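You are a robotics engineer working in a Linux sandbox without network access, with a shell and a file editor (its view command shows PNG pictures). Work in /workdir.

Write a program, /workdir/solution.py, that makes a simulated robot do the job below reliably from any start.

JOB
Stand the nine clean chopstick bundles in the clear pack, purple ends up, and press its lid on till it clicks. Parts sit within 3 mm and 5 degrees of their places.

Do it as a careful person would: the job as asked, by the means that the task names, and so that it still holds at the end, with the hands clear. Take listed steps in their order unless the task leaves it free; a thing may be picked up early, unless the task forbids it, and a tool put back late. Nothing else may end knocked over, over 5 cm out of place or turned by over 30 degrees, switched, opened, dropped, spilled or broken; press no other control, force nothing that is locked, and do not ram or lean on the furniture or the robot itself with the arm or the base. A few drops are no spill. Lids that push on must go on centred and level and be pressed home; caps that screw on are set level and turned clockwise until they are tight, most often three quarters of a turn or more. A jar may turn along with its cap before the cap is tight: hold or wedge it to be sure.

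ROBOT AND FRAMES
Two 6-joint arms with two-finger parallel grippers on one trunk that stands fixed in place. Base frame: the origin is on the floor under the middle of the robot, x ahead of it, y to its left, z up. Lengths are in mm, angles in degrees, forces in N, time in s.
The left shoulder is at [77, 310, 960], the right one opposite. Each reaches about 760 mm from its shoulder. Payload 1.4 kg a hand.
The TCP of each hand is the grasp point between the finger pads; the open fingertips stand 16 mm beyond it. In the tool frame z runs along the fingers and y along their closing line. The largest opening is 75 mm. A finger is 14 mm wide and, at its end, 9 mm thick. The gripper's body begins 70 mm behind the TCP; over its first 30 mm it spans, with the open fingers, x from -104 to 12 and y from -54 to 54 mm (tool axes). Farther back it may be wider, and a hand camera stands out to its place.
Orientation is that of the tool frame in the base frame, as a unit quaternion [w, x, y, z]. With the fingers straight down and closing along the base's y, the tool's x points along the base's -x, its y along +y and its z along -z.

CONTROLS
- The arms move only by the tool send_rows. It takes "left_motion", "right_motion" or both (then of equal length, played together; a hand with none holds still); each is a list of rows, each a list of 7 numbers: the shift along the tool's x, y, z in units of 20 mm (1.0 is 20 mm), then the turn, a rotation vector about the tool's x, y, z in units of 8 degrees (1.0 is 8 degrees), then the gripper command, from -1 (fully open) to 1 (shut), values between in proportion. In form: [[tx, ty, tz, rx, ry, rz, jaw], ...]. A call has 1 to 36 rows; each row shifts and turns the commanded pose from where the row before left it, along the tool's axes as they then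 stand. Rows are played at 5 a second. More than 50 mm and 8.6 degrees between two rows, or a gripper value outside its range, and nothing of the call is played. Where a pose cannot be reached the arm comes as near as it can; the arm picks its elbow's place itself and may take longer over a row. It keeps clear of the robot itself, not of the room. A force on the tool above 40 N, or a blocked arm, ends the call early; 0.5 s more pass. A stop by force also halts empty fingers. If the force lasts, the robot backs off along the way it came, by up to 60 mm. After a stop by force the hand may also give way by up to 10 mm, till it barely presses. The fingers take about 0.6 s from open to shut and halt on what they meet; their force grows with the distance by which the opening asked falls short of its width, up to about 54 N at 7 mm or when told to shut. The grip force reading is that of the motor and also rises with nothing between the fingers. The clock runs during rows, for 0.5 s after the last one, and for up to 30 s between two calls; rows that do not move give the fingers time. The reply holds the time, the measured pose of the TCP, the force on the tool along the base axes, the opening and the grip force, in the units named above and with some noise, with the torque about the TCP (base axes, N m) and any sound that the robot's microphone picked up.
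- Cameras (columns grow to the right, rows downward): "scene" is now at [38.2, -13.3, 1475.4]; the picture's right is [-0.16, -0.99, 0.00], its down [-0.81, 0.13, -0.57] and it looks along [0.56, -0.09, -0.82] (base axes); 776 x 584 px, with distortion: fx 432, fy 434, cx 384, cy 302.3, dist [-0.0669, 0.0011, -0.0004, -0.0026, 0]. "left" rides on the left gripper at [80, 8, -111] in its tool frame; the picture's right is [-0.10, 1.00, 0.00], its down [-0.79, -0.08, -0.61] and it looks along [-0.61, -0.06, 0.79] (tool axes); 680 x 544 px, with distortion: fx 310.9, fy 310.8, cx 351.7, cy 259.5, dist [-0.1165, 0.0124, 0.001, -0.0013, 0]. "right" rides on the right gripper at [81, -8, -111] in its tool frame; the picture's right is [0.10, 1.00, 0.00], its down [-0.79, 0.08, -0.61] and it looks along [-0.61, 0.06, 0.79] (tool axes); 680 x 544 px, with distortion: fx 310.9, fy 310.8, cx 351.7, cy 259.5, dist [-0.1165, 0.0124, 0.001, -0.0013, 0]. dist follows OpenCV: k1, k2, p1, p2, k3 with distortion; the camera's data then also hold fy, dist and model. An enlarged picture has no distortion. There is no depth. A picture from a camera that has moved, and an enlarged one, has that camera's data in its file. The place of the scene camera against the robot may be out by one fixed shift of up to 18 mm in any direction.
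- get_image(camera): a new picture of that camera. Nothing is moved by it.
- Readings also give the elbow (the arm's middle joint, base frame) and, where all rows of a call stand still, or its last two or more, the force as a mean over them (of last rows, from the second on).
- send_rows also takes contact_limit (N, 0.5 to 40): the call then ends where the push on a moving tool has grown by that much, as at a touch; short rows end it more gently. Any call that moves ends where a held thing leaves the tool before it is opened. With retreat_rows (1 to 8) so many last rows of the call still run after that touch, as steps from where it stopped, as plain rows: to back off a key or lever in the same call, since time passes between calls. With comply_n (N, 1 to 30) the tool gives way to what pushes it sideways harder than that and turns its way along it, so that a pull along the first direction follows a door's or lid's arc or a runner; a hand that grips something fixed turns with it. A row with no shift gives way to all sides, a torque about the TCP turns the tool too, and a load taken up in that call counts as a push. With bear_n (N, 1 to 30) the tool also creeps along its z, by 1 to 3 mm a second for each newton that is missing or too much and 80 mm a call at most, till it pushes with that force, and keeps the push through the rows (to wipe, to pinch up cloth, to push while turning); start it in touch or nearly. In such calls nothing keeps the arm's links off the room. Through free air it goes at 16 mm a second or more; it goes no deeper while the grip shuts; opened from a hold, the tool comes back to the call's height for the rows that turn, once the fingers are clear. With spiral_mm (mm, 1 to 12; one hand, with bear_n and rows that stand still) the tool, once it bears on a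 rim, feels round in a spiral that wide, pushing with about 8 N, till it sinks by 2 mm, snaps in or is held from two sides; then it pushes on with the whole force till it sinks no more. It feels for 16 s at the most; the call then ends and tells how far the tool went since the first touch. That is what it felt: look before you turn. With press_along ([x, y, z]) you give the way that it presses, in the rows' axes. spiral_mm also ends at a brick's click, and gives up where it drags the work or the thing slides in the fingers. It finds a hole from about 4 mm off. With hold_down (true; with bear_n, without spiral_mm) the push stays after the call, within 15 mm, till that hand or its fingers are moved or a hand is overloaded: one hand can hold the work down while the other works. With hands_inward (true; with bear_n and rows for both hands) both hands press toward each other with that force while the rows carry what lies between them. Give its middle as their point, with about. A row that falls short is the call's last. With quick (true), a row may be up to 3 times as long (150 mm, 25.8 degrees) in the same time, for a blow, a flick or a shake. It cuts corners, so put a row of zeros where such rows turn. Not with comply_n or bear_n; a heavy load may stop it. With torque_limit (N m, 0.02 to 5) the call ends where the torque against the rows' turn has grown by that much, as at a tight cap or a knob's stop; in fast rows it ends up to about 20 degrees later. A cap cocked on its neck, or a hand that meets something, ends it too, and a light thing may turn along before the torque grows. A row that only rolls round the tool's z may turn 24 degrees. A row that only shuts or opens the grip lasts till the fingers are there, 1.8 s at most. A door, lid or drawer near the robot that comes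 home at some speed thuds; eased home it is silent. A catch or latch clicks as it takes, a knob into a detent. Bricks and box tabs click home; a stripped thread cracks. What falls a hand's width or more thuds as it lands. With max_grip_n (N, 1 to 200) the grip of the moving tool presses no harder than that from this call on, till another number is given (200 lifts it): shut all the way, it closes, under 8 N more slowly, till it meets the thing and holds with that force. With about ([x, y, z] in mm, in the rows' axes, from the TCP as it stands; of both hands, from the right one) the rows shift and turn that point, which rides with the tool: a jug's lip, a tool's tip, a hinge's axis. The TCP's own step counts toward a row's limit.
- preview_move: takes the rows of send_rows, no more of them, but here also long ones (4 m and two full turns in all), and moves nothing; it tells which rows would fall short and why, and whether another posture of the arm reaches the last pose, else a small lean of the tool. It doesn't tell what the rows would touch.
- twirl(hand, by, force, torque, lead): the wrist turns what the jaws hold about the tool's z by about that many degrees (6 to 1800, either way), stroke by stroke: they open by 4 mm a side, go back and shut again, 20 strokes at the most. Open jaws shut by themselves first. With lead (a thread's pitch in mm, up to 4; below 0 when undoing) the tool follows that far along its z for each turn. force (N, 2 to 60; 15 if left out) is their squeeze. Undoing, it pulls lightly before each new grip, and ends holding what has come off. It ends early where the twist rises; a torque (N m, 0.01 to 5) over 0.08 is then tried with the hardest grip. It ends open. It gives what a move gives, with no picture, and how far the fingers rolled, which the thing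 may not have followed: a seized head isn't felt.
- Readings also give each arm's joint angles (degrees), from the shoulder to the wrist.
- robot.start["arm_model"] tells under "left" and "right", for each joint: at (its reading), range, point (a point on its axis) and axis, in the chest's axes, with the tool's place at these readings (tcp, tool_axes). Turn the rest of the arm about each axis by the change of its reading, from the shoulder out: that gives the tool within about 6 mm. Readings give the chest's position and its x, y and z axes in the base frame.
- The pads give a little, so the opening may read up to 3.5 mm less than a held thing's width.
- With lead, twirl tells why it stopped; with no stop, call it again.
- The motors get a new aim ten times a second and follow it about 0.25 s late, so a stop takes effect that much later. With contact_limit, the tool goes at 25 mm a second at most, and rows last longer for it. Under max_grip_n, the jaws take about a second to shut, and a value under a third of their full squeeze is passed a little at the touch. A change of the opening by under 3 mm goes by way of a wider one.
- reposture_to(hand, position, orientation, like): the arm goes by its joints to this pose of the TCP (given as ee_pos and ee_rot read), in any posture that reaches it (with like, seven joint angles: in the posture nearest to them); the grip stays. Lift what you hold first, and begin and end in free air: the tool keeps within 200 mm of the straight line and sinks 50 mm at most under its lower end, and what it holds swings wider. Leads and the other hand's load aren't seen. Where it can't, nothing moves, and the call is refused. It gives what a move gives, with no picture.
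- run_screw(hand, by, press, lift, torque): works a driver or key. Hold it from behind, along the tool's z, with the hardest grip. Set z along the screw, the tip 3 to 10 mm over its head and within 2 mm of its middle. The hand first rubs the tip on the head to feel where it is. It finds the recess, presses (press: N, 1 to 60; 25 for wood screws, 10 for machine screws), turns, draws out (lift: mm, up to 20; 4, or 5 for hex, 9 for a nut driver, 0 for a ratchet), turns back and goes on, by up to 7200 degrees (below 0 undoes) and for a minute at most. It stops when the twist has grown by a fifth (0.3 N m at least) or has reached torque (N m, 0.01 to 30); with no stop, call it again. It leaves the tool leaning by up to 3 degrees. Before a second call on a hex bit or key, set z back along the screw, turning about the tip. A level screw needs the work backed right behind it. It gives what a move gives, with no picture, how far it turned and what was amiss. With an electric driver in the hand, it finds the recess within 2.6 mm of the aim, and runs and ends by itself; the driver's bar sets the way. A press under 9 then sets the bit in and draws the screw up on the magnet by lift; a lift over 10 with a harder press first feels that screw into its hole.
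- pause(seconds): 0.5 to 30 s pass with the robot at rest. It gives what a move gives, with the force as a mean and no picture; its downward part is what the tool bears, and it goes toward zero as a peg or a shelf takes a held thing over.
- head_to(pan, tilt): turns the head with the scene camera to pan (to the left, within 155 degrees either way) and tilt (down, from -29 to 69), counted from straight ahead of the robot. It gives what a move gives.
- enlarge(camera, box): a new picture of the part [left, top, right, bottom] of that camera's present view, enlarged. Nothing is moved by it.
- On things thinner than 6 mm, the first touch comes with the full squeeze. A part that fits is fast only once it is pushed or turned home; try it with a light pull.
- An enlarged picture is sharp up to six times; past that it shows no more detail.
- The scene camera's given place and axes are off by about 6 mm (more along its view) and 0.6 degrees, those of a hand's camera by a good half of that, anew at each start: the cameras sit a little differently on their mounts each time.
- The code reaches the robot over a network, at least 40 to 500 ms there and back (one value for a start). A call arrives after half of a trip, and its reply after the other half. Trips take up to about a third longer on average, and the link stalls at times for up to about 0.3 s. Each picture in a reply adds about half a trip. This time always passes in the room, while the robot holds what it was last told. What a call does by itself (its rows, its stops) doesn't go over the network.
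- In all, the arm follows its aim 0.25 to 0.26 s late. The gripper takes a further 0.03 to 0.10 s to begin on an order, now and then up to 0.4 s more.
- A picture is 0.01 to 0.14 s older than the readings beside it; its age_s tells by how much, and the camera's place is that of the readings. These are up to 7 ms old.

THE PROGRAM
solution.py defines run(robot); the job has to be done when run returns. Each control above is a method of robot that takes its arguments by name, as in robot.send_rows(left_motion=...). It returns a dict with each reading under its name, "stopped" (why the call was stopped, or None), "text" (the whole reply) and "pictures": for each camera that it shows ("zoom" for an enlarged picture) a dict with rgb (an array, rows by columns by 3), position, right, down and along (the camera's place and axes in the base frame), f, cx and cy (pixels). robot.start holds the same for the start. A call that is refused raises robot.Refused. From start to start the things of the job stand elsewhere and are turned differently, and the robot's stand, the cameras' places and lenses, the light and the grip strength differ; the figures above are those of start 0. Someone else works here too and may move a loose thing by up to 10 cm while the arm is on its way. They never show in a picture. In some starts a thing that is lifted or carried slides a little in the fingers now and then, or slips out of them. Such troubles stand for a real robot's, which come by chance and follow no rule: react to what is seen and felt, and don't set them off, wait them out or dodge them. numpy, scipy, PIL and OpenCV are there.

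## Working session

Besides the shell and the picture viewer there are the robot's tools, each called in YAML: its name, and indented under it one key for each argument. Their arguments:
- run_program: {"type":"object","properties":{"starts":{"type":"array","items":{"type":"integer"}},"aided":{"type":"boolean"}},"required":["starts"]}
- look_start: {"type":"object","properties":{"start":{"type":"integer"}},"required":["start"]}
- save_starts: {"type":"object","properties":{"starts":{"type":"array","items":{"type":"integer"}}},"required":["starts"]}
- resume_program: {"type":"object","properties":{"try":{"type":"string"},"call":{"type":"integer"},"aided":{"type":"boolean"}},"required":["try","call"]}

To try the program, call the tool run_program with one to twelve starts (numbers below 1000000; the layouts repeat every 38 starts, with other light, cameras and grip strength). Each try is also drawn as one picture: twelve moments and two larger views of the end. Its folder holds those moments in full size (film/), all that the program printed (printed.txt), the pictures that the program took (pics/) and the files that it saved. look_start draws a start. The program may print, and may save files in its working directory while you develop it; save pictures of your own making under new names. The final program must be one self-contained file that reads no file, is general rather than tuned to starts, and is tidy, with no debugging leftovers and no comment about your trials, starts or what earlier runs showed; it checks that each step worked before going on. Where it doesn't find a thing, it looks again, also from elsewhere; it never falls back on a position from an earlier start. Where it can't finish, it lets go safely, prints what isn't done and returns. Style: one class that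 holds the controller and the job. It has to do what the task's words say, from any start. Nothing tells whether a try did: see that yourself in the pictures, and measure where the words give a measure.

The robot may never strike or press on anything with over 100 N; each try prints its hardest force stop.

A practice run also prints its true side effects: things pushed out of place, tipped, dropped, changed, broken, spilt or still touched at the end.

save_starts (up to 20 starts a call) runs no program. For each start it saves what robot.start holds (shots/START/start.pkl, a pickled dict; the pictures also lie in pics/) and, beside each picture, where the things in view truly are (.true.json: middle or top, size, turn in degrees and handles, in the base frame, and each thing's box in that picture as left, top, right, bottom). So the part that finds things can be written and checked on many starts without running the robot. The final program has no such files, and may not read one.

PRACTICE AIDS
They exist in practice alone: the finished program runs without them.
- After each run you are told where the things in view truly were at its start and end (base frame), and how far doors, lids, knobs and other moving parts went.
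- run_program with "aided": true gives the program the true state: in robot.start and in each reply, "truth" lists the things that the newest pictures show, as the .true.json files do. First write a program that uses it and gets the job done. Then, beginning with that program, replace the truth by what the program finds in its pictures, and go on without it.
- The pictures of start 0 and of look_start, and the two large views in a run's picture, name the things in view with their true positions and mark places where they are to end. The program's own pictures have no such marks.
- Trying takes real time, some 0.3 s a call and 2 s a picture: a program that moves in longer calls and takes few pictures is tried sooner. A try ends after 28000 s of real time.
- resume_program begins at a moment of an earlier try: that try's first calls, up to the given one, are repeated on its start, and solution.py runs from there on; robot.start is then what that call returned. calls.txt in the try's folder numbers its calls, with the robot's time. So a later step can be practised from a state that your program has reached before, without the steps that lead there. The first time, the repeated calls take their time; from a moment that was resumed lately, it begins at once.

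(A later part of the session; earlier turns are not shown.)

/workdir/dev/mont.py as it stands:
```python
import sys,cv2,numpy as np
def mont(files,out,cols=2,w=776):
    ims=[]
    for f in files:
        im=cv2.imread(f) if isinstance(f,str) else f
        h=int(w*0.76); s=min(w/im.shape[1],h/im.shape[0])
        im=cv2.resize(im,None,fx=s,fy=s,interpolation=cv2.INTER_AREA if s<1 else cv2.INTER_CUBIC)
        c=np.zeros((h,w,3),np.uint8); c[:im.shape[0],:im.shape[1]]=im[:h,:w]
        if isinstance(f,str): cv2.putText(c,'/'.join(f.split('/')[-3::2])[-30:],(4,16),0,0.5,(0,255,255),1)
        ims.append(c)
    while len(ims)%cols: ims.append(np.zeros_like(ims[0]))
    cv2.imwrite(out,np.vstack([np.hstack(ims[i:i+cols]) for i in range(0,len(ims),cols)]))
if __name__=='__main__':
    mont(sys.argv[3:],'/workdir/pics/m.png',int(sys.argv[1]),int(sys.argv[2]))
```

```bash
cd /workdir; export OMP_NUM_THREADS=1 OPENBLAS_NUM_THREADS=1; cat dev/mk.sh; dev/mk.sh; wc solution.py; awk 'length>120' solution.py; python -m pyflakes solution.py 2>&1 | head; python -c "import ast;ast.parse(open('solution.py').read())"; diff <(cat dev/plain_042.py) solution.py | head -300
```

```text
#!/bin/bash
# usage: mk.sh [exp]  -> builds dev/sol.py and solution.py
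cd /workdir; cat src/[a-z]_*.py > dev/sol.py
if [ -n "$1" ]; then cat dev/sol.py dev/dbg.py dev/$1.py > solution.py; else cp dev/sol.py solution.py; fi
python3 -m py_compile solution.py
 1701 11567 92896 solution.py
python3.13: No module named pyflakes
1242,1245c1242,1245
<     def set_down(self, name, worth=lambda T: 0, fit=lambda T: True):
<         """Puts a held thing down at the best place that is free and within reach; if need be on other bundles."""
<         side, here = self.things[name]['hand'], self.where(name)
<         places = [carry(self.where('pack'), [x, y, 0]) for x in range(-20, 220, 32) for y in range(-270, 271, 30)]
---
>     def places(self, name, side, grip, worth):
>         """The poses in which a hand with this grip reaches to put a thing down, best first."""
>         here = self.where(name)
>         places = [carry(self.where('pack'), [x, y, 0]) for x in range(-20, 250, 32) for y in range(-270, 271, 30)]
1251c1251
<         poses, grip, room = np.array(poses), inv(self.held(name)), self.room(side, [OTHER[side]])
---
>         poses = np.array(poses)
1253c1253
<         values = np.minimum(margins, 20) - norm(poses[:, :2, 3] - here[:2, 3], axis=1) / 25
---
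>         values = worth(poses) + np.minimum(margins, 15) - norm(poses[:, :2, 3] - here[:2, 3], axis=1) / 20
1256,1264c1256,1260
<         choices = [(value + worth(T), T) for value, T in zip(values[margins > 5], poses[margins > 5])]
<         for value, T in sorted(choices, key=lambda choice: -choice[0]):
<             if all(room(pose(Z * up) @ T @ grip) > 10 + up / 4 for up in (2, 50)) and fit(T):
<                 bends = self.route(side, pose(Z * 45) @ T @ grip, 60)
<                 if bends is not None:
<                     break
<         else:
<             raise RuntimeError('there is no room to put the %s down' % self.things[name]['kind'])
<         self.travel(side, pose(Z * 45) @ T @ grip, bends)
---
>         return poses[margins > 5][np.argsort(-values[margins > 5])]
> 
>     def let_down(self, name, T):
>         """Lowers a held thing into a resting pose, and lets go of it."""
>         side, grip = self.things[name]['hand'], inv(self.held(name))
1269a1266,1277
> 
>     def set_down(self, name, worth=lambda poses: 0, fit=lambda T: True):
>         """Puts a held thing down at the best place that is free and within reach; if need be on other bundles."""
>         side, grip = self.things[name]['hand'], inv(self.held(name))
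>         room = self.room(side, [OTHER[side]])
>         for T in self.places(name, side, grip, worth):
>             if all(room(pose(Z * up) @ T @ grip) > 10 + up / 4 for up in (2, 50)) and fit(T):
>                 bends = self.route(side, pose(Z * 45) @ T @ grip, 60)
>                 if bends is not None:
>                     self.travel(side, pose(Z * 45) @ T @ grip, bends)
>                     return self.let_down(name, T)
>         raise RuntimeError('there is no room to put the %s down' % self.things[name]['kind'])
1388,1391c1396,1399
<     def over_pack(self, height, aside=0):
<         """The lid's pose at a height over the pack, its tab across the rows and its x away from the filling hand."""
<         side = SIGN[self.filler]
<         return self.where('pack') @ pose([0.6 * aside, aside * side, height], turn(Z * (aside / 5 - 90) * side))
---
>     def over_pack(self, height, aside=0, side='left'):
>         """The lid's pose at a height over the pack or toward one side of it, its tab across the rows."""
>         way = SIGN[side]
>         return self.where('pack') @ pose([0.6 * aside, aside * way, height], turn(Z * (aside / 5 - 90) * way))
1393,1394c1401,1402
<     def closing_dips(self):
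<         """How far the fingers that hold the tab may dip, if they are to put the lid on."""
---
>     def closing_dips(self, side):
>         """How far a hand's fingers may dip on the tab, if they are to put the lid on."""
1396,1397c1404,1405
<             joints(self.filler, self.over_pack(*place) @ tab_grip(0, dip))[1] > 6
<             for place in ((LID_SEAT - 15, 0), (280, 0), (280, 125)))] or [2]
---
>             joints(side, self.over_pack(*place, side) @ tab_grip(0, dip))[1] > 11
>             for place in ((LID_SEAT - 15, 0), (280, 0), (280, 125)))] or [2] * (side == self.filler)
1400,1401c1408,1410
<         """The ways to take the lid, best first, as (hand, its pose in the lid's frame, way out, opening, closes)."""
<         T, rise, dips, choices = self.where('lid'), Z * self.rise('lid'), self.closing_dips(), []
---
>         """The ways to take the lid, best first: hand, heading and dip on the tab, twist, way out, opening, closes."""
>         T, rise, choices = self.where('lid'), Z * self.rise('lid'), []
>         dips = {side: self.closing_dips(side) for side in SIGN}
1409c1418
<                 closes = side == self.filler and not by_ends and dip in dips
---
>                 closes = not by_ends and dip in dips[side]
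1411,1412c1420,1421
<                 cost += 4 * self.setbacks * self.random.random()
<                 choices.append((cost, side, grip, out, 75 if by_ends else 36 + abs(twist), closes))
---
>                 cost += 10 * (side != self.filler) + 4 * self.setbacks * self.random.random()
>                 choices.append((cost, side, heading, dip, twist, out, 75 if by_ends else 36 + abs(twist), closes))
1416,1423c1425,1465
<         """The best of those ways that has room."""
<         T, choices = self.where('lid'), self.lid_grips()
<         rooms = {(side, opening): self.room(side, ['lid', OTHER[side]], opening)
<                  for side, opening in {(choice[0], choice[3]) for choice in choices}}
<         for wanted, (side, grip, out, opening, closes) in itertools.product((18, 8, 3), choices):
<             if all(rooms[side, opening](pose(out * back) @ T @ grip) > wanted for back in (0, 50)):
<                 return side, grip, out, opening, closes
<         raise RuntimeError('no hand reaches the lid')
---
>         """The best of those ways that has room and, if possible, closes the pack or allows a low move."""
>         T, tests, roomy = self.where('lid'), self.readiness(), {}
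>         room = lru_cache(None)(lambda side, opening: self.room(side, ['lid', OTHER[side]], opening))
>         for wanted, choice in itertools.product((18, 8, 2), self.lid_grips()):
>             side, heading, dip, twist, out, opening, closes = choice
>             grip, way = tab_grip(heading + twist, dip), choice[:3]
>             if way not in roomy and all(room(side, opening)(pose(out * back) @ T @ grip) > wanted for back in (0, 50)):
>                 roomy[way] = side, grip, out, opening, closes
>                 squared = tab_grip(heading, dip)
>                 if closes or len(roomy) < 12 and self.low_move(side, T @ grip, squared, *tests) is not None:
>                     return roomy[way]
>         if not roomy:
>             raise RuntimeError('no hand reaches the lid')
>         return next(iter(roomy.values()))
> 
>     def readiness(self):
>         """Two tests of the upright lid's poses: how well a hand reaches its tab for closing, and if it has room to."""
>         grips = [(side, tab_grip(heading + twist, dip), abs(twist)) for side in SIGN for heading in (0, 180)
>                  for dip in self.closing_dips(side)[:2] for twist in (0, 15, -15, 28, -28)]
>         rooms = {side: self.room(side, ['lid', *SIGN], 60) for side in SIGN}
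> 
>         def worth(poses):
>             return 2 * np.max([np.minimum(joints(side, poses @ grip)[1], 20) - twist / 5
>                                for side, grip, twist in grips], 0)
> 
>         def fit(T):
>             return any(joints(side, T @ grip)[1] > 9 and rooms[side](T @ grip) > 18 for side, grip, twist in grips)
> 
>         return worth, fit
> 
>     def low_move(self, side, tool, grip, worth, fit):
>         """The best pose to which a tool can take the upright lid in a straight line, low and level."""
>         room, others = self.room(side, ['lid', OTHER[side]], 60), self.solids(without=['lid', *SIGN])
>         lid = cloud(thing_solids('lid', inv(grip)))
>         spare = np.linspace(min(clearance(carry(tool, lid), others).min() - 4, 15), 15, 8)
>         for T in self.places('lid', side, grip, worth) if (tool @ inv(grip))[2, 2] > 0.97 else ():
>             tools = tool @ nudge(np.linspace(0, gap(tool, pose(Z * 25) @ T @ grip), 9)[1:])
>             if (np.all(clearance(carry(tools, lid), others).min(1) > spare) and joints(side, tools)[1].min() > 4
>                     and all(room(way) > 10 for way in (T @ grip, *tools)) and fit(T)):
>                 return T
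>         return None
1450c1492
<         self.shift(side, Z * (rise + 15))
---
>         self.shift(side, Z * (rise + 15 if closes else rise - 20))
1453,1467c1495,1509
<         """Stands the lid where the filling hand can take it for closing."""
<         dips, side = self.closing_dips(), self.filler
<         room = self.room(side, ['lid', *SIGN], 60)
<         twists = np.tile([0, 15, -15, 28, -28], 2 * len(dips[:2]))
<         grips = np.array([tab_grip(heading + twist, dip) for heading in (0, 180) for dip in dips[:2]
<                           for twist in twists[:5]])
< 
<         def worth(T):
<             return 2 * np.max(np.minimum(20, joints(side, T @ grips)[1] - 6) - abs(twists) / 5)
< 
<         def fit(T):
<             return any(room(tool) > 18 for tool in (T @ grips)[joints(side, T @ grips)[1] > 6])
< 
<         self.set_down('lid', worth, fit)
<         self.park(OTHER[side])
---
>         """Stands the lid where a hand can take it for closing, or at least nearer to the filling hand."""
>         def nearer(T):
>             return SIGN[self.filler] * (T[1, 3] - self.where('lid')[1, 3]) > 35
> 
>         side, grip, (worth, fit) = self.things['lid']['hand'], inv(self.held('lid')), self.readiness()
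>         for test in (fit,) if side == self.filler else (fit, nearer):
>             T = self.low_move(side, self.hand(side), grip, worth, test)
>             if T is not None:
>                 self.straight(side, pose(Z * 25) @ T @ grip, 15)
>                 self.let_down('lid', T)
>                 break
>         else:
>             self.shift(side, Z * 35)
>             self.set_down('lid', worth, fit)
>         self.park(OTHER[self.filler])
1478c1520
<         """The filling hand's pose when its lid is at a place over the pack."""
---
>         """The tool's pose when its lid is at a place over the pack."""
1480c1522
<         return self.over_pack(height, aside) @ pose(axes=flip) @ inv(self.held('lid'))
---
>         return self.over_pack(height, aside, self.things['lid']['hand']) @ pose(axes=flip) @ inv(self.held('lid'))
1484c1526
<         side, lowest = self.filler, np.inf
---
>         side, lowest = self.things['lid']['hand'], np.inf
1502,1503c1544,1546
<         self.doubt(self.filler + ' play', [2.5] * 3 + [0] * 3)
<         T, slopes = self.linearise(lambda: self.where('lid'), ['lid', self.filler, self.filler + ' play'])
---
>         side = self.things['lid']['hand']
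>         self.doubt(side + ' play', [2.5] * 3 + [0] * 3)
>         T, slopes = self.linearise(lambda: self.where('lid'), ['lid', side, side + ' play'])
1511c1554
<         side = self.filler
---
>         side = self.things['lid']['hand']
```

run_program:
  starts: [296,297,298,299,300,301,302,303,304,305]

```text
start 296: the program ran to its end; ended at 1270 s after 594 calls; force stops 0; side effects: none; picture: runs/045_start296/film.png
truly, at the start (base frame, mm): chopstick bundle middle [466.0, 19.0, 752.0], turned -95.0 degrees; chopstick bundle middle [485.0, 72.0, 752.0], turned -91.0 degrees; chopstick bundle middle [504.0, 126.0, 752.0], turned -91.0 degrees; chopstick bundle middle [483.0, 186.0, 752.0], turned -91.0 degrees; chopstick bundle middle [453.0, 237.0, 752.0], turned -88.0 degrees; chopstick bundle middle [479.0, -213.0, 752.0], turned -93.0 degrees; chopstick bundle middle [516.0, -321.0, 752.0], turned -89.0 degrees; chopstick bundle middle [468.0, -371.0, 752.0], turned -88.0 degrees; chopstick bundle middle [473.0, -417.0, 752.0], turned -90.0 degrees; clear lid middle [648.0, -91.0, 822.0], turned -178.0 degrees; scrap tray middle [385.0, 495.0, 752.0], turned -90.0 degrees; yellow chopstick rest middle [370.0, -555.0, 748.0], turned 5.0 degrees; blue chopstick rest middle [370.0, -625.0, 748.0], turned -6.0 degrees; thumb nut middle [510.0, 425.0, 747.0], turned -90.0 degrees; thumb nut middle [510.0, 375.0, 747.0], turned -90.0 degrees; element cover middle [470.0, 550.0, 747.0], turned -90.0 degrees
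truly, at the end (base frame, mm): chopstick bundle middle [463.0, -132.0, 872.0], turned -90.0 degrees; chopstick bundle middle [464.0, -69.0, 872.0], turned 90.0 degrees; chopstick bundle middle [432.0, -132.0, 872.0], turned 90.0 degrees; chopstick bundle middle [432.0, -71.0, 872.0], turned -90.0 degrees; chopstick bundle middle [402.0, -101.0, 872.0], turned 90.0 degrees; chopstick bundle middle [464.0, -102.0, 872.0], turned -89.0 degrees; chopstick bundle middle [433.0, -101.0, 872.0], turned 89.0 degrees; chopstick bundle middle [401.0, -133.0, 872.0], turned 89.0 degrees; chopstick bundle middle [401.0, -69.0, 872.0], turned 90.0 degrees; clear lid middle [434.0, -101.0, 949.0], turned -90.0 degrees; scrap tray middle [385.0, 495.0, 752.0], turned -90.0 degrees; yellow chopstick rest middle [370.0, -555.0, 748.0], turned 5.0 degrees; blue chopstick rest middle [370.0, -625.0, 748.0], turned -6.0 degrees; element cover middle [470.0, 550.0, 747.0], turned -90.0 degrees; thumb nut middle [510.0, 425.0, 747.0], turned -90.0 degrees; thumb nut middle [510.0, 375.0, 747.0], turned -90.0 degrees
Setback: the bundle slipped out of the fingers.
Done: nine bundles stand in the pack and the lid has clicked home.

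start 297: the program ran to its end; ended at 1204 s after 511 calls; force stops 0; side effects: none; picture: runs/045_start297/film.png
truly, at the start (base frame, mm): chopstick bundle middle [505.0, 109.0, 752.0], turned -86.0 degrees; chopstick bundle middle [486.0, 175.0, 752.0], turned -92.0 degrees; chopstick bundle middle [502.0, 228.0, 752.0], turned -90.0 degrees; chopstick bundle middle [439.0, 283.0, 752.0], turned -96.0 degrees; chopstick bundle middle [453.0, 339.0, 752.0], turned -91.0 degrees; chopstick bundle middle [464.0, -120.0, 752.0], turned -86.0 degrees; chopstick bundle middle [460.0, -234.0, 752.0], turned -87.0 degrees; chopstick bundle middle [498.0, -291.0, 752.0], turned -90.0 degrees; chopstick bundle middle [465.0, -367.0, 752.0], turned -96.0 degrees; clear lid middle [613.0, -10.0, 822.0], turned 125.0 degrees; yellow chopstick rest middle [370.0, -455.0, 748.0], turned 5.0 degrees; blue chopstick rest middle [370.0, -525.0, 748.0], turned -6.0 degrees; scrap tray middle [385.0, 595.0, 752.0], turned -90.0 degrees; thumb nut middle [510.0, 475.0, 747.0], turned -90.0 degrees; thumb nut middle [510.0, 525.0, 747.0], turned -90.0 degrees; element cover middle [470.0, 650.0, 747.0], turned -90.0 degrees
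truly, at the end (base frame, mm): chopstick bundle middle [467.0, 0.0, 872.0], turned -89.0 degrees; chopstick bundle middle [464.0, -31.0, 872.0], turned 90.0 degrees; chopstick bundle middle [435.0, 2.0, 872.0], turned -90.0 degrees; chopstick bundle middle [403.0, 31.0, 872.0], turned 90.0 degrees; chopstick bundle middle [402.0, -29.0, 872.0], turned -90.0 degrees; chopstick bundle middle [465.0, 32.0, 872.0], turned 90.0 degrees; chopstick bundle middle [434.0, 33.0, 872.0], turned -90.0 degrees; chopstick bundle middle [433.0, -29.0, 872.0], turned 90.0 degrees; chopstick bundle middle [403.0, 2.0, 872.0], turned 90.0 degrees; clear lid middle [434.0, 1.0, 949.0], turned 90.0 degrees; yellow chopstick rest middle [370.0, -455.0, 748.0], turned 5.0 degrees; blue chopstick rest middle [370.0, -525.0, 748.0], turned -6.0 degrees; scrap tray middle [385.0, 595.0, 752.0], turned -90.0 degrees; thumb nut middle [510.0, 475.0, 747.0], turned -90.0 degrees; thumb nut middle [510.0, 525.0, 747.0], turned -90.0 degrees; element cover middle [470.0, 650.0, 747.0], turned -90.0 degrees
Done: nine bundles stand in the pack and the lid has clicked home.

start 298: the program ran to its end; ended at 1056 s after 540 calls; force stops 0; side effects: none; picture: runs/045_start298/film.png
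truly, at the start (base frame, mm): chopstick bundle middle [592.0, 164.0, 752.0], turned -87.0 degrees; chopstick bundle middle [557.0, 216.0, 752.0], turned -91.0 degrees; chopstick bundle middle [483.0, 281.0, 752.0], turned -88.0 degrees; chopstick bundle middle [507.0, 336.0, 752.0], turned -87.0 degrees; chopstick bundle middle [500.0, 393.0, 752.0], turned -88.0 degrees; chopstick bundle middle [561.0, -50.0, 752.0], turned -81.0 degrees; chopstick bundle middle [514.0, -173.0, 752.0], turned -90.0 degrees; chopstick bundle middle [561.0, -229.0, 752.0], turned -90.0 degrees; chopstick bundle middle [515.0, -310.0, 752.0], turned -74.0 degrees; clear lid middle [662.0, 59.0, 822.0], turned -97.0 degrees; blue chopstick rest middle [420.0, -475.0, 748.0], turned -6.0 degrees; yellow chopstick rest middle [420.0, -405.0, 748.0], turned 5.0 degrees; scrap tray middle [435.0, 645.0, 752.0], turned -90.0 degrees; thumb nut middle [560.0, 525.0, 747.0], turned -90.0 degrees; thumb nut middle [560.0, 575.0, 747.0], turned -90.0 degrees; black chopstick middle [600.0, -445.0, 758.0], turned 0.0 degrees
truly, at the end (base frame, mm): chopstick bundle middle [456.0, 18.0, 872.0], turned 90.0 degrees; chopstick bundle middle [514.0, 50.0, 872.0], turned 91.0 degrees; chopstick bundle middle [485.0, 52.0, 872.0], turned -90.0 degrees; chopstick bundle middle [486.0, 19.0, 872.0], turned -90.0 degrees; chopstick bundle middle [455.0, 50.0, 872.0], turned -90.0 degrees; chopstick bundle middle [515.0, 82.0, 872.0], turned -90.0 degrees; chopstick bundle middle [515.0, 20.0, 872.0], turned 90.0 degrees; chopstick bundle middle [485.0, 82.0, 872.0], turned 90.0 degrees; chopstick bundle middle [454.0, 81.0, 872.0], turned -90.0 degrees; clear lid middle [484.0, 50.0, 949.0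], turned -89.0 degrees; blue chopstick rest middle [420.0, -475.0, 748.0], turned -6.0 degrees; yellow chopstick rest middle [420.0, -405.0, 748.0], turned 5.0 degrees; scrap tray middle [435.0, 645.0, 752.0], turned -90.0 degrees; thumb nut middle [560.0, 525.0, 747.0], turned -90.0 degrees; thumb nut middle [560.0, 575.0, 747.0], turned -90.0 degrees; bamboo case middle [505.0, -715.0, 753.0], turned -90.0 degrees
Done: nine bundles stand in the pack and the lid has clicked home.

start 299: the program ran to its end; ended at 1109 s after 540 calls; force stops 0; side effects: none; picture: runs/045_start299/film.png
truly, at the start (base frame, mm): chopstick bundle middle [571.0, -32.0, 752.0], turned -96.0 degrees; chopstick bundle middle [532.0, 31.0, 752.0], turned -91.0 degrees; chopstick bundle middle [525.0, 85.0, 752.0], turned -93.0 degrees; chopstick bundle middle [533.0, 136.0, 752.0], turned -91.0 degrees; chopstick bundle middle [535.0, 187.0, 752.0], turned -93.0 degrees; chopstick bundle middle [615.0, -263.0, 752.0], turned -93.0 degrees; chopstick bundle middle [572.0, -385.0, 752.0], turned -93.0 degrees; chopstick bundle middle [532.0, -433.0, 752.0], turned -90.0 degrees; chopstick bundle middle [563.0, -527.0, 752.0], turned -84.0 degrees; clear lid middle [649.0, -140.0, 822.0], turned -110.0 degrees; scrap tray middle [435.0, 445.0, 752.0], turned -90.0 degrees; yellow chopstick rest middle [420.0, -605.0, 748.0], turned 5.0 degrees; thumb nut middle [560.0, 325.0, 747.0], turned -90.0 degrees; blue chopstick rest middle [420.0, -675.0, 748.0], turned -6.0 degrees; thumb nut middle [560.0, 375.0, 747.0], turned -90.0 degrees; element cover middle [520.0, 500.0, 747.0], turned -90.0 degrees
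truly, at the end (base frame, mm): chopstick bundle middle [516.0, -180.0, 872.0], turned -90.0 degrees; chopstick bundle middle [515.0, -119.0, 872.0], turned -90.0 degrees; chopstick bundle middle [483.0, -180.0, 872.0], turned 90.0 degrees; chopstick bundle middle [484.0, -119.0, 872.0], turned -90.0 degrees; chopstick bundle middle [451.0, -148.0, 872.0], turned 91.0 degrees; chopstick bundle middle [515.0, -151.0, 872.0], turned -90.0 degrees; chopstick bundle middle [484.0, -151.0, 872.0], turned 90.0 degrees; chopstick bundle middle [454.0, -179.0, 872.0], turned -90.0 degrees; chopstick bundle middle [452.0, -120.0, 872.0], turned 90.0 degrees; clear lid middle [484.0, -150.0, 949.0], turned -91.0 degrees; scrap tray middle [435.0, 445.0, 752.0], turned -90.0 degrees; yellow chopstick rest middle [420.0, -605.0, 748.0], turned 5.0 degrees; blue chopstick rest middle [420.0, -675.0, 748.0], turned -6.0 degrees; element cover middle [520.0, 500.0, 747.0], turned -90.0 degrees; thumb nut middle [560.0, 375.0, 747.0], turned -90.0 degrees; spoilt bundle middle [533.0, -324.0, 752.0], turned -89.0 degrees
Done: nine bundles stand in the pack and the lid has clicked home.

start 300: the program ran to its end; ended at 1153 s after 546 calls; force stops 0; side effects: none; picture: runs/045_start300/film.png
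truly, at the start (base frame, mm): chopstick bundle middle [475.0, 2.0, 752.0], turned -90.0 degrees; chopstick bundle middle [477.0, 55.0, 752.0], turned -93.0 degrees; chopstick bundle middle [475.0, 138.0, 752.0], turned -90.0 degrees; chopstick bundle middle [383.0, 190.0, 752.0], turned -93.0 degrees; chopstick bundle middle [424.0, 242.0, 752.0], turned -89.0 degrees; chopstick bundle middle [498.0, -215.0, 752.0], turned -93.0 degrees; chopstick bundle middle [385.0, -338.0, 752.0], turned -90.0 degrees; chopstick bundle middle [421.0, -380.0, 752.0], turned -90.0 degrees; chopstick bundle middle [499.0, -448.0, 752.0], turned -83.0 degrees; clear lid middle [550.0, -118.0, 822.0], turned 96.0 degrees; clear pack middle [385.0, -100.0, 818.0], turned -90.0 degrees; spoilt bundle middle [433.0, -274.0, 752.0], turned -89.0 degrees; thumb nut middle [460.0, 375.0, 747.0], turned -90.0 degrees; thumb nut middle [460.0, 425.0, 747.0], turned -90.0 degrees; scrap tray middle [335.0, 495.0, 752.0], turned -90.0 degrees; cover clip middle [520.0, 375.0, 749.0], turned -90.0 degrees
truly, at the end (base frame, mm): chopstick bundle middle [415.0, -130.0, 872.0], turned -90.0 degrees; chopstick bundle middle [415.0, -100.0, 872.0], turned -90.0 degrees; chopstick bundle middle [416.0, -68.0, 872.0], turned -89.0 degrees; chopstick bundle middle [384.0, -130.0, 872.0], turned -90.0 degrees; chopstick bundle middle [353.0, -130.0, 872.0], turned 90.0 degrees; chopstick bundle middle [352.0, -70.0, 872.0], turned -90.0 degrees; chopstick bundle middle [383.0, -70.0, 872.0], turned 90.0 degrees; chopstick bundle middle [384.0, -100.0, 872.0], turned 92.0 degrees; chopstick bundle middle [354.0, -100.0, 872.0], turned 91.0 degrees; clear lid middle [385.0, -100.0, 949.0],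 turned 90.0 degrees; scrap tray middle [335.0, 495.0, 752.0], turned -90.0 degrees; yellow chopstick rest middle [320.0, -555.0, 748.0], turned 5.0 degrees; blue chopstick rest middle [320.0, -625.0, 748.0], turned -6.0 degrees; element cover middle [420.0, 550.0, 747.0], turned -90.0 degrees; thumb nut middle [460.0, 425.0, 747.0], turned -90.0 degrees; thumb nut middle [460.0, 375.0, 747.0], turned -90.0 degrees
Setback: the bundle is not where it was.
Done: nine bundles stand in the pack and the lid has clicked home.

start 301: the program ran to its end; ended at 1188 s after 528 calls; force stops 0; side effects: none; picture: runs/045_start301/film.png
truly, at the start (base frame, mm): chopstick bundle middle [453.0, 122.0, 752.0], turned -93.0 degrees; chopstick bundle middle [453.0, 179.0, 752.0], turned -90.0 degrees; chopstick bundle middle [409.0, 230.0, 752.0], turned -92.0 degrees; chopstick bundle middle [440.0, 282.0, 752.0], turned -91.0 degrees; chopstick bundle middle [432.0, 336.0, 752.0], turned -92.0 degrees; chopstick bundle middle [400.0, -105.0, 752.0], turned -92.0 degrees; chopstick bundle middle [398.0, -228.0, 752.0], turned -88.0 degrees; chopstick bundle middle [415.0, -278.0, 752.0], turned -91.0 degrees; chopstick bundle middle [511.0, -330.0, 752.0], turned -90.0 degrees; clear lid middle [606.0, 14.0, 822.0], turned -100.0 degrees; clear pack middle [385.0, 0.0, 818.0], turned -90.0 degrees; spoilt bundle middle [433.0, -174.0, 752.0], turned -89.0 degrees
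truly, at the end (base frame, mm): chopstick bundle middle [416.0, 1.0, 872.0], turned -90.0 degrees; chopstick bundle middle [384.0, 31.0, 872.0], turned 90.0 degrees; chopstick bundle middle [384.0, -30.0, 872.0], turned -90.0 degrees; chopstick bundle middle [352.0, 1.0, 872.0], turned 90.0 degrees; chopstick bundle middle [354.0, -31.0, 872.0], turned -90.0 degrees; chopstick bundle middle [418.0, 32.0, 872.0], turned -90.0 degrees; chopstick bundle middle [414.0, -30.0, 872.0], turned 91.0 degrees; chopstick bundle middle [386.0, 0.0, 872.0], turned 91.0 degrees; chopstick bundle middle [352.0, 31.0, 872.0], turned 90.0 degrees; clear lid middle [385.0, 0.0, 949.0], turned -89.0 degrees; yellow chopstick rest middle [320.0, -455.0, 748.0], turned 5.0 degrees; blue chopstick rest middle [320.0, -525.0, 748.0], turned -6.0 degrees; scrap tray middle [335.0, 595.0, 752.0], turned -90.0 degrees; thumb nut middle [460.0, 475.0, 747.0], turned -90.0 degrees; thumb nut middle [460.0, 525.0, 747.0], turned -90.0 degrees; element cover middle [420.0, 650.0, 747.0], turned -90.0 degrees
Setback: the bundle slipped out of the fingers.
Done: nine bundles stand in the pack and the lid has clicked home.

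start 302: the program ran to its end; ended at 1099 s after 509 calls; force stops 0; side effects: none; picture: runs/045_start302/film.png
truly, at the start (base frame, mm): chopstick bundle middle [445.0, 10.0, 752.0], turned -83.0 degrees; chopstick bundle middle [485.0, 72.0, 752.0], turned -91.0 degrees; chopstick bundle middle [499.0, 132.0, 752.0], turned -94.0 degrees; chopstick bundle middle [483.0, 186.0, 752.0], turned -91.0 degrees; chopstick bundle middle [474.0, 242.0, 752.0], turned -89.0 degrees; chopstick bundle middle [475.0, -211.0, 752.0], turned -92.0 degrees; chopstick bundle middle [505.0, -334.0, 752.0], turned -87.0 degrees; chopstick bundle middle [482.0, -383.0, 752.0], turned -90.0 degrees; chopstick bundle middle [539.0, -460.0, 752.0], turned -96.0 degrees; clear lid middle [665.0, -99.0, 822.0], turned 15.0 degrees; clear pack middle [435.0, -100.0, 818.0], turned -90.0 degrees; scrap tray middle [385.0, 495.0, 752.0], turned -90.0 degrees; spoilt bundle middle [483.0, -274.0, 752.0], turned -89.0 degrees; thumb nut middle [510.0, 425.0, 747.0], turned -90.0 degrees; thumb nut middle [510.0, 375.0, 747.0], turned -90.0 degrees; element cover middle [470.0, 550.0, 747.0], turned -90.0 degrees
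truly, at the end (base frame, mm): chopstick bundle middle [467.0, -131.0, 872.0], turned -90.0 degrees; chopstick bundle middle [465.0, -69.0, 872.0], turned -90.0 degrees; chopstick bundle middle [435.0, -131.0, 872.0], turned 90.0 degrees; chopstick bundle middle [434.0, -70.0, 872.0], turned -89.0 degrees; chopstick bundle middle [403.0, -100.0, 872.0], turned 90.0 degrees; chopstick bundle middle [464.0, -101.0, 872.0], turned -90.0 degrees; chopstick bundle middle [436.0, -100.0, 872.0], turned 89.0 degrees; chopstick bundle middle [405.0, -132.0, 872.0], turned -90.0 degrees; chopstick bundle middle [403.0, -71.0, 872.0], turned 90.0 degrees; clear lid middle [435.0, -101.0, 949.0], turned -90.0 degrees; scrap tray middle [385.0, 495.0, 752.0], turned -90.0 degrees; yellow chopstick rest middle [370.0, -555.0, 748.0], turned 5.0 degrees; blue chopstick rest middle [370.0, -625.0, 748.0], turned -6.0 degrees; element cover middle [470.0, 550.0, 747.0], turned -90.0 degrees; thumb nut middle [510.0, 425.0, 747.0], turned -90.0 degrees; thumb nut middle [510.0, 375.0, 747.0], turned -90.0 degrees
Done: nine bundles stand in the pack and the lid has clicked home.

start 303: the program ran to its end; ended at 1245 s after 542 calls; force stops 0; side effects: none; picture: runs/045_start303/film.png
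truly, at the start (base frame, mm): chopstick bundle middle [395.0, 154.0, 752.0], turned -94.0 degrees; chopstick bundle middle [457.0, 228.0, 752.0], turned -91.0 degrees; chopstick bundle middle [404.0, 280.0, 752.0], turned -86.0 degrees; chopstick bundle middle [433.0, 336.0, 752.0], turned -91.0 degrees; chopstick bundle middle [507.0, 394.0, 752.0], turned -90.0 degrees; chopstick bundle middle [396.0, -38.0, 752.0], turned -93.0 degrees; chopstick bundle middle [444.0, -179.0, 752.0], turned -89.0 degrees; chopstick bundle middle [432.0, -233.0, 752.0], turned -90.0 degrees; chopstick bundle middle [394.0, -319.0, 752.0], turned -108.0 degrees; clear lid middle [623.0, 48.0, 822.0], turned 14.0 degrees; clear pack middle [385.0, 50.0, 818.0], turned -90.0 degrees; spoilt bundle middle [433.0, -124.0, 752.0], turned -89.0 degrees; yellow chopstick rest middle [320.0, -405.0, 748.0], turned 5.0 degrees
truly, at the end (base frame, mm): chopstick bundle middle [416.0, 80.0, 872.0], turned 90.0 degrees; chopstick bundle middle [415.0, 50.0, 872.0], turned -90.0 degrees; chopstick bundle middle [384.0, 80.0, 872.0], turned -90.0 degrees; chopstick bundle middle [387.0, 18.0, 872.0], turned 90.0 degrees; chopstick bundle middle [354.0, 50.0, 872.0], turned -90.0 degrees; chopstick bundle middle [353.0, 18.0, 872.0], turned -90.0 degrees; chopstick bundle middle [416.0, 20.0, 872.0], turned -90.0 degrees; chopstick bundle middle [384.0, 51.0, 872.0], turned 90.0 degrees; chopstick bundle middle [353.0, 80.0, 872.0], turned 90.0 degrees; clear lid middle [385.0, 50.0, 949.0], turned 90.0 degrees; blue chopstick rest middle [320.0, -475.0, 748.0], turned -6.0 degrees; yellow chopstick rest middle [320.0, -405.0, 748.0], turned 5.0 degrees; scrap tray middle [335.0, 645.0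, 752.0], turned -90.0 degrees; thumb nut middle [460.0, 525.0, 747.0], turned -90.0 degrees; thumb nut middle [460.0, 575.0, 747.0], turned -90.0 degrees; yellow chopstick middle [500.0, -473.0, 758.0], turned 0.0 degrees
Setback: the bundle is not where it was.
Done: nine bundles stand in the pack and the lid has clicked home.

start 304: the program ran to its end; ended at 1384 s after 604 calls; force stops 0; side effects: none; picture: runs/045_start304/film.png
truly, at the start (base frame, mm): chopstick bundle middle [479.0, 67.0, 752.0], turned -88.0 degrees; chopstick bundle middle [498.0, 123.0, 752.0], turned -91.0 degrees; chopstick bundle middle [476.0, 175.0, 752.0], turned -93.0 degrees; chopstick bundle middle [483.0, 236.0, 752.0], turned -91.0 degrees; chopstick bundle middle [465.0, 284.0, 752.0], turned -91.0 degrees; chopstick bundle middle [514.0, -170.0, 752.0], turned -86.0 degrees; chopstick bundle middle [497.0, -280.0, 752.0], turned -89.0 degrees; chopstick bundle middle [460.0, -338.0, 752.0], turned -91.0 degrees; chopstick bundle middle [549.0, -400.0, 752.0], turned -94.0 degrees; clear lid middle [590.0, -42.0, 822.0], turned -27.0 degrees; yellow chopstick rest middle [370.0, -505.0, 748.0], turned 5.0 degrees; scrap tray middle [385.0, 545.0, 752.0], turned -90.0 degrees; blue chopstick rest middle [370.0, -575.0, 748.0], turned -6.0 degrees; thumb nut middle [510.0, 425.0, 747.0], turned -90.0 degrees; thumb nut middle [510.0, 475.0, 747.0], turned -90.0 degrees; element cover middle [470.0, 600.0, 747.0], turned -90.0 degrees
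truly, at the end (base frame, mm): chopstick bundle middle [464.0, -81.0, 872.0], turned -91.0 degrees; chopstick bundle middle [464.0, -52.0, 872.0], turned -89.0 degrees; chopstick bundle middle [433.0, -82.0, 872.0], turned 91.0 degrees; chopstick bundle middle [433.0, -21.0, 872.0], turned 90.0 degrees; chopstick bundle middle [404.0, -81.0, 872.0], turned 90.0 degrees; chopstick bundle middle [465.0, -19.0, 872.0], turned -90.0 degrees; chopstick bundle middle [435.0, -51.0, 872.0], turned 90.0 degrees; chopstick bundle middle [402.0, -51.0, 872.0], turned -90.0 degrees; chopstick bundle middle [403.0, -19.0, 872.0], turned 90.0 degrees; clear lid middle [435.0, -51.0, 949.0], turned -90.0 degrees; yellow chopstick rest middle [370.0, -505.0, 748.0], turned 5.0 degrees; scrap tray middle [385.0, 545.0, 752.0], turned -90.0 degrees; blue chopstick rest middle [370.0, -575.0, 748.0], turned -6.0 degrees; element cover middle [470.0, 600.0, 747.0], turned -90.0 degrees; thumb nut middle [510.0, 475.0, 747.0], turned -90.0 degrees; thumb nut middle [510.0, 425.0, 747.0], turned -90.0 degrees
Setback: the bundle is not where it was.
Setback: the bundle slipped out of the fingers.
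Setback: the bundle slipped out of the fingers.
Done: nine bundles stand in the pack and the lid has clicked home.

start 305: the program ran to its end; ended at 1066 s after 523 calls; force stops 0; side effects: none; picture: runs/045_start305/film.png
truly, at the start (base frame, mm): chopstick bundle middle [514.0, -39.0, 752.0], turned -81.0 degrees; chopstick bundle middle [435.0, 22.0, 752.0], turned -91.0 degrees; chopstick bundle middle [412.0, 87.0, 752.0], turned -91.0 degrees; chopstick bundle middle [453.0, 136.0, 752.0], turned -91.0 degrees; chopstick bundle middle [424.0, 192.0, 752.0], turned -89.0 degrees; chopstick bundle middle [420.0, -269.0, 752.0], turned -87.0 degrees; chopstick bundle middle [444.0, -379.0, 752.0], turned -89.0 degrees; chopstick bundle middle [449.0, -439.0, 752.0], turned -91.0 degrees; chopstick bundle middle [467.0, -511.0, 752.0], turned -96.0 degrees; clear lid middle [575.0, -170.0, 822.0], turned 98.0 degrees; clear pack middle [385.0, -150.0, 818.0], turned -90.0 degrees; spoilt bundle middle [433.0, -324.0, 752.0], turned -89.0 degrees; scrap tray middle [335.0, 445.0, 752.0], turned -90.0 degrees; thumb nut middle [460.0, 325.0, 747.0], turned -90.0 degrees; thumb nut middle [460.0, 375.0, 747.0], turned -90.0 degrees; cover clip middle [520.0, 325.0, 749.0], turned -90.0 degrees
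truly, at the end (base frame, mm): chopstick bundle middle [419.0, -181.0, 872.0], turned -90.0 degrees; chopstick bundle middle [418.0, -118.0, 872.0], turned -90.0 degrees; chopstick bundle middle [385.0, -181.0, 872.0], turned -90.0 degrees; chopstick bundle middle [384.0, -120.0, 872.0], turned -90.0 degrees; chopstick bundle middle [354.0, -150.0, 872.0], turned 90.0 degrees; chopstick bundle middle [416.0, -148.0, 872.0], turned -90.0 degrees; chopstick bundle middle [385.0, -151.0, 872.0], turned -90.0 degrees; chopstick bundle middle [355.0, -181.0, 872.0], turned -90.0 degrees; chopstick bundle middle [355.0, -120.0, 872.0], turned 90.0 degrees; clear lid middle [385.0, -150.0, 949.0], turned 89.0 degrees; scrap tray middle [335.0, 445.0, 752.0], turned -90.0 degrees; yellow chopstick rest middle [320.0, -605.0, 748.0], turned 5.0 degrees; element cover middle [420.0, 500.0, 747.0], turned -90.0 degrees; blue chopstick rest middle [320.0, -675.0, 748.0], turned -6.0 degrees; thumb nut middle [460.0, 375.0, 747.0], turned -90.0 degrees; spoilt bundle middle [433.0, -324.0, 752.0], turned -89.0 degrees
Setback: a move was stopped in row 22 (right hand): the arm was blocked; the commanded pose is now the measured one.
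Done: nine bundles stand in the pack and the lid has clicked home.
```

```bash
cd /workdir; export OMP_NUM_THREADS=1 OPENBLAS_NUM_THREADS=1; cmp solution.py dev/sol.py && cp solution.py dev/plain_045.py; cd dev; cat ends.py; python ends.py 045; ls /workdir/runs/045_start305; grep -n -i "blocked\|stopped" /workdir/runs/045_start305/calls.txt | head
```

```text
import sys,glob,cv2
from mont import mont
ims=[]
for d in sorted(glob.glob('/workdir/runs/%s_*'%sys.argv[1])):
    f=sorted(glob.glob(d+'/pics/*zoom*.png')+glob.glob(d+'/pics/*zoom*.jpg'))
    if not f: continue
    im=cv2.imread(f[-1]); cv2.putText(im,d.split('start')[-1]+' '+f[-1].split('/')[-1][:4],(8,40),0,1.3,(0,255,255),3); ims.append(im)
mont(ims,'/workdir/pics/m.png',4,470)
calls.txt
film
film.png
pics
printed.txt
solution.py
```

View /workdir/pics/m.png

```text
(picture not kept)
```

```bash
cd /workdir; cmp solution.py runs/045_start305/solution.py && echo same; cat runs/045_start305/printed.txt; wc -l runs/045_start305/calls.txt; head -5 runs/045_start305/calls.txt | cut -c1-250; ls runs/045_start305/pics | wc -l; grep -n -i "open(\|print(\|truth\|pickle\|import " solution.py; grep -n -i "#" solution.py | head -60
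```

```text
same
Setback: a move was stopped in row 22 (right hand): the arm was blocked; the commanded pose is now the measured one.
Done: nine bundles stand in the pack and the lid has clicked home.
523 runs/045_start305/calls.txt
1 2.9 s send_rows
2 6.0 s send_rows
3 7.3 s head_to
4 7.5 s get_image
5 8.3 s enlarge
188
7:import itertools
8:from contextlib import suppress
9:from functools import lru_cache, partial
11:import cv2
12:import numpy as np
13:from scipy import ndimage
14:from scipy.interpolate import BPoly
15:from scipy.spatial.transform import Rotation
1677:            print('Setback: %s.' % trouble)
1693:            print('Done: nine bundles stand in the pack and the lid has clicked home.')
1696:            print('Not done: %d of nine bundles stand in the pack, and the lid is not home.'
20:PITCH = 31.0            # from cell to cell
21:DIVIDER_TOP = 129.0     # heights above the table
25:LID_HEIGHT = 132.5      # without its tab
26:TAB = np.array([28.0, 2.0, 16.2])       # half sizes
27:CARDS = 320.0           # how far behind the pack the instruction cards stand
28:FRONT = 135.0           # how far before it the table ends
29:HALF_LENGTH = 120.0     # of a bundle
30:EMPTY = 1.3             # shut fingers that read less than this hold nothing
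31:PATIENCE = 12           # setbacks in a row before the job is given up
32:SAG = np.array([0.05, 0.08, 0.23, 0.85])        # how far the joints yield unread, for each N m
33:YIELD = np.array([0.72] * 3 + [5.7] * 3)        # how far they fall behind their command, for each N m
34:DROOP = np.array([0, 0, -2, 0, -1, 0])          # of an arm as a whole, against its readings
36:PLAY = [0.4] * 3 + [0.1] * 3                    # what no model of the arm foretells
38:FINGERTIP = np.array([7, 0, 16])                # its lower edge, in the tool's frame
39:LOOKOUTS = [((30, 150, 30), (-15, -30), (65, 55, 45)),      # targets by the pack, with headings and dips
43:# Ever lower demands on a pick: the hand's room, the gap to other bundles, the opening, whether it may twist the bundle.
376:# Points of a thing, with how much it speaks for the thing if they look purple or show the bare table.
470:    # ------------------------------------------------------------------ what is known
558:    # ------------------------------------------------------------------ seeing
689:    # ------------------------------------------------------------------ moving
824:    # ------------------------------------------------------------------ finding the things
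1033:    # ------------------------------------------------------------------ picking up and handing over
1278:    # ------------------------------------------------------------------ filling the pack
1394:    # ------------------------------------------------------------------ closing the pack
1637:    # ------------------------------------------------------------------ the whole job
```

View /workdir/runs/045_start305/film.png

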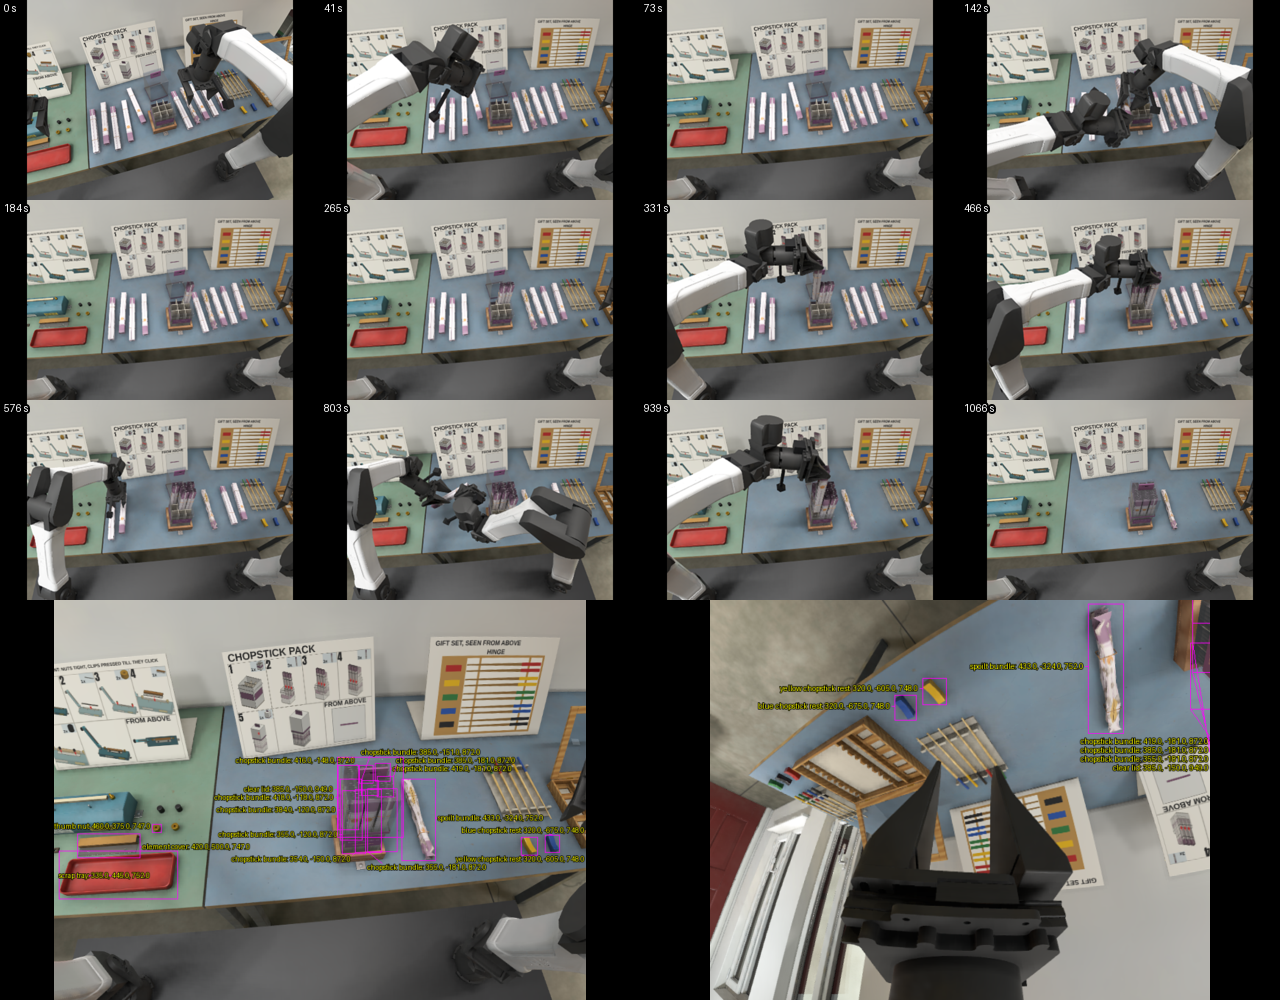

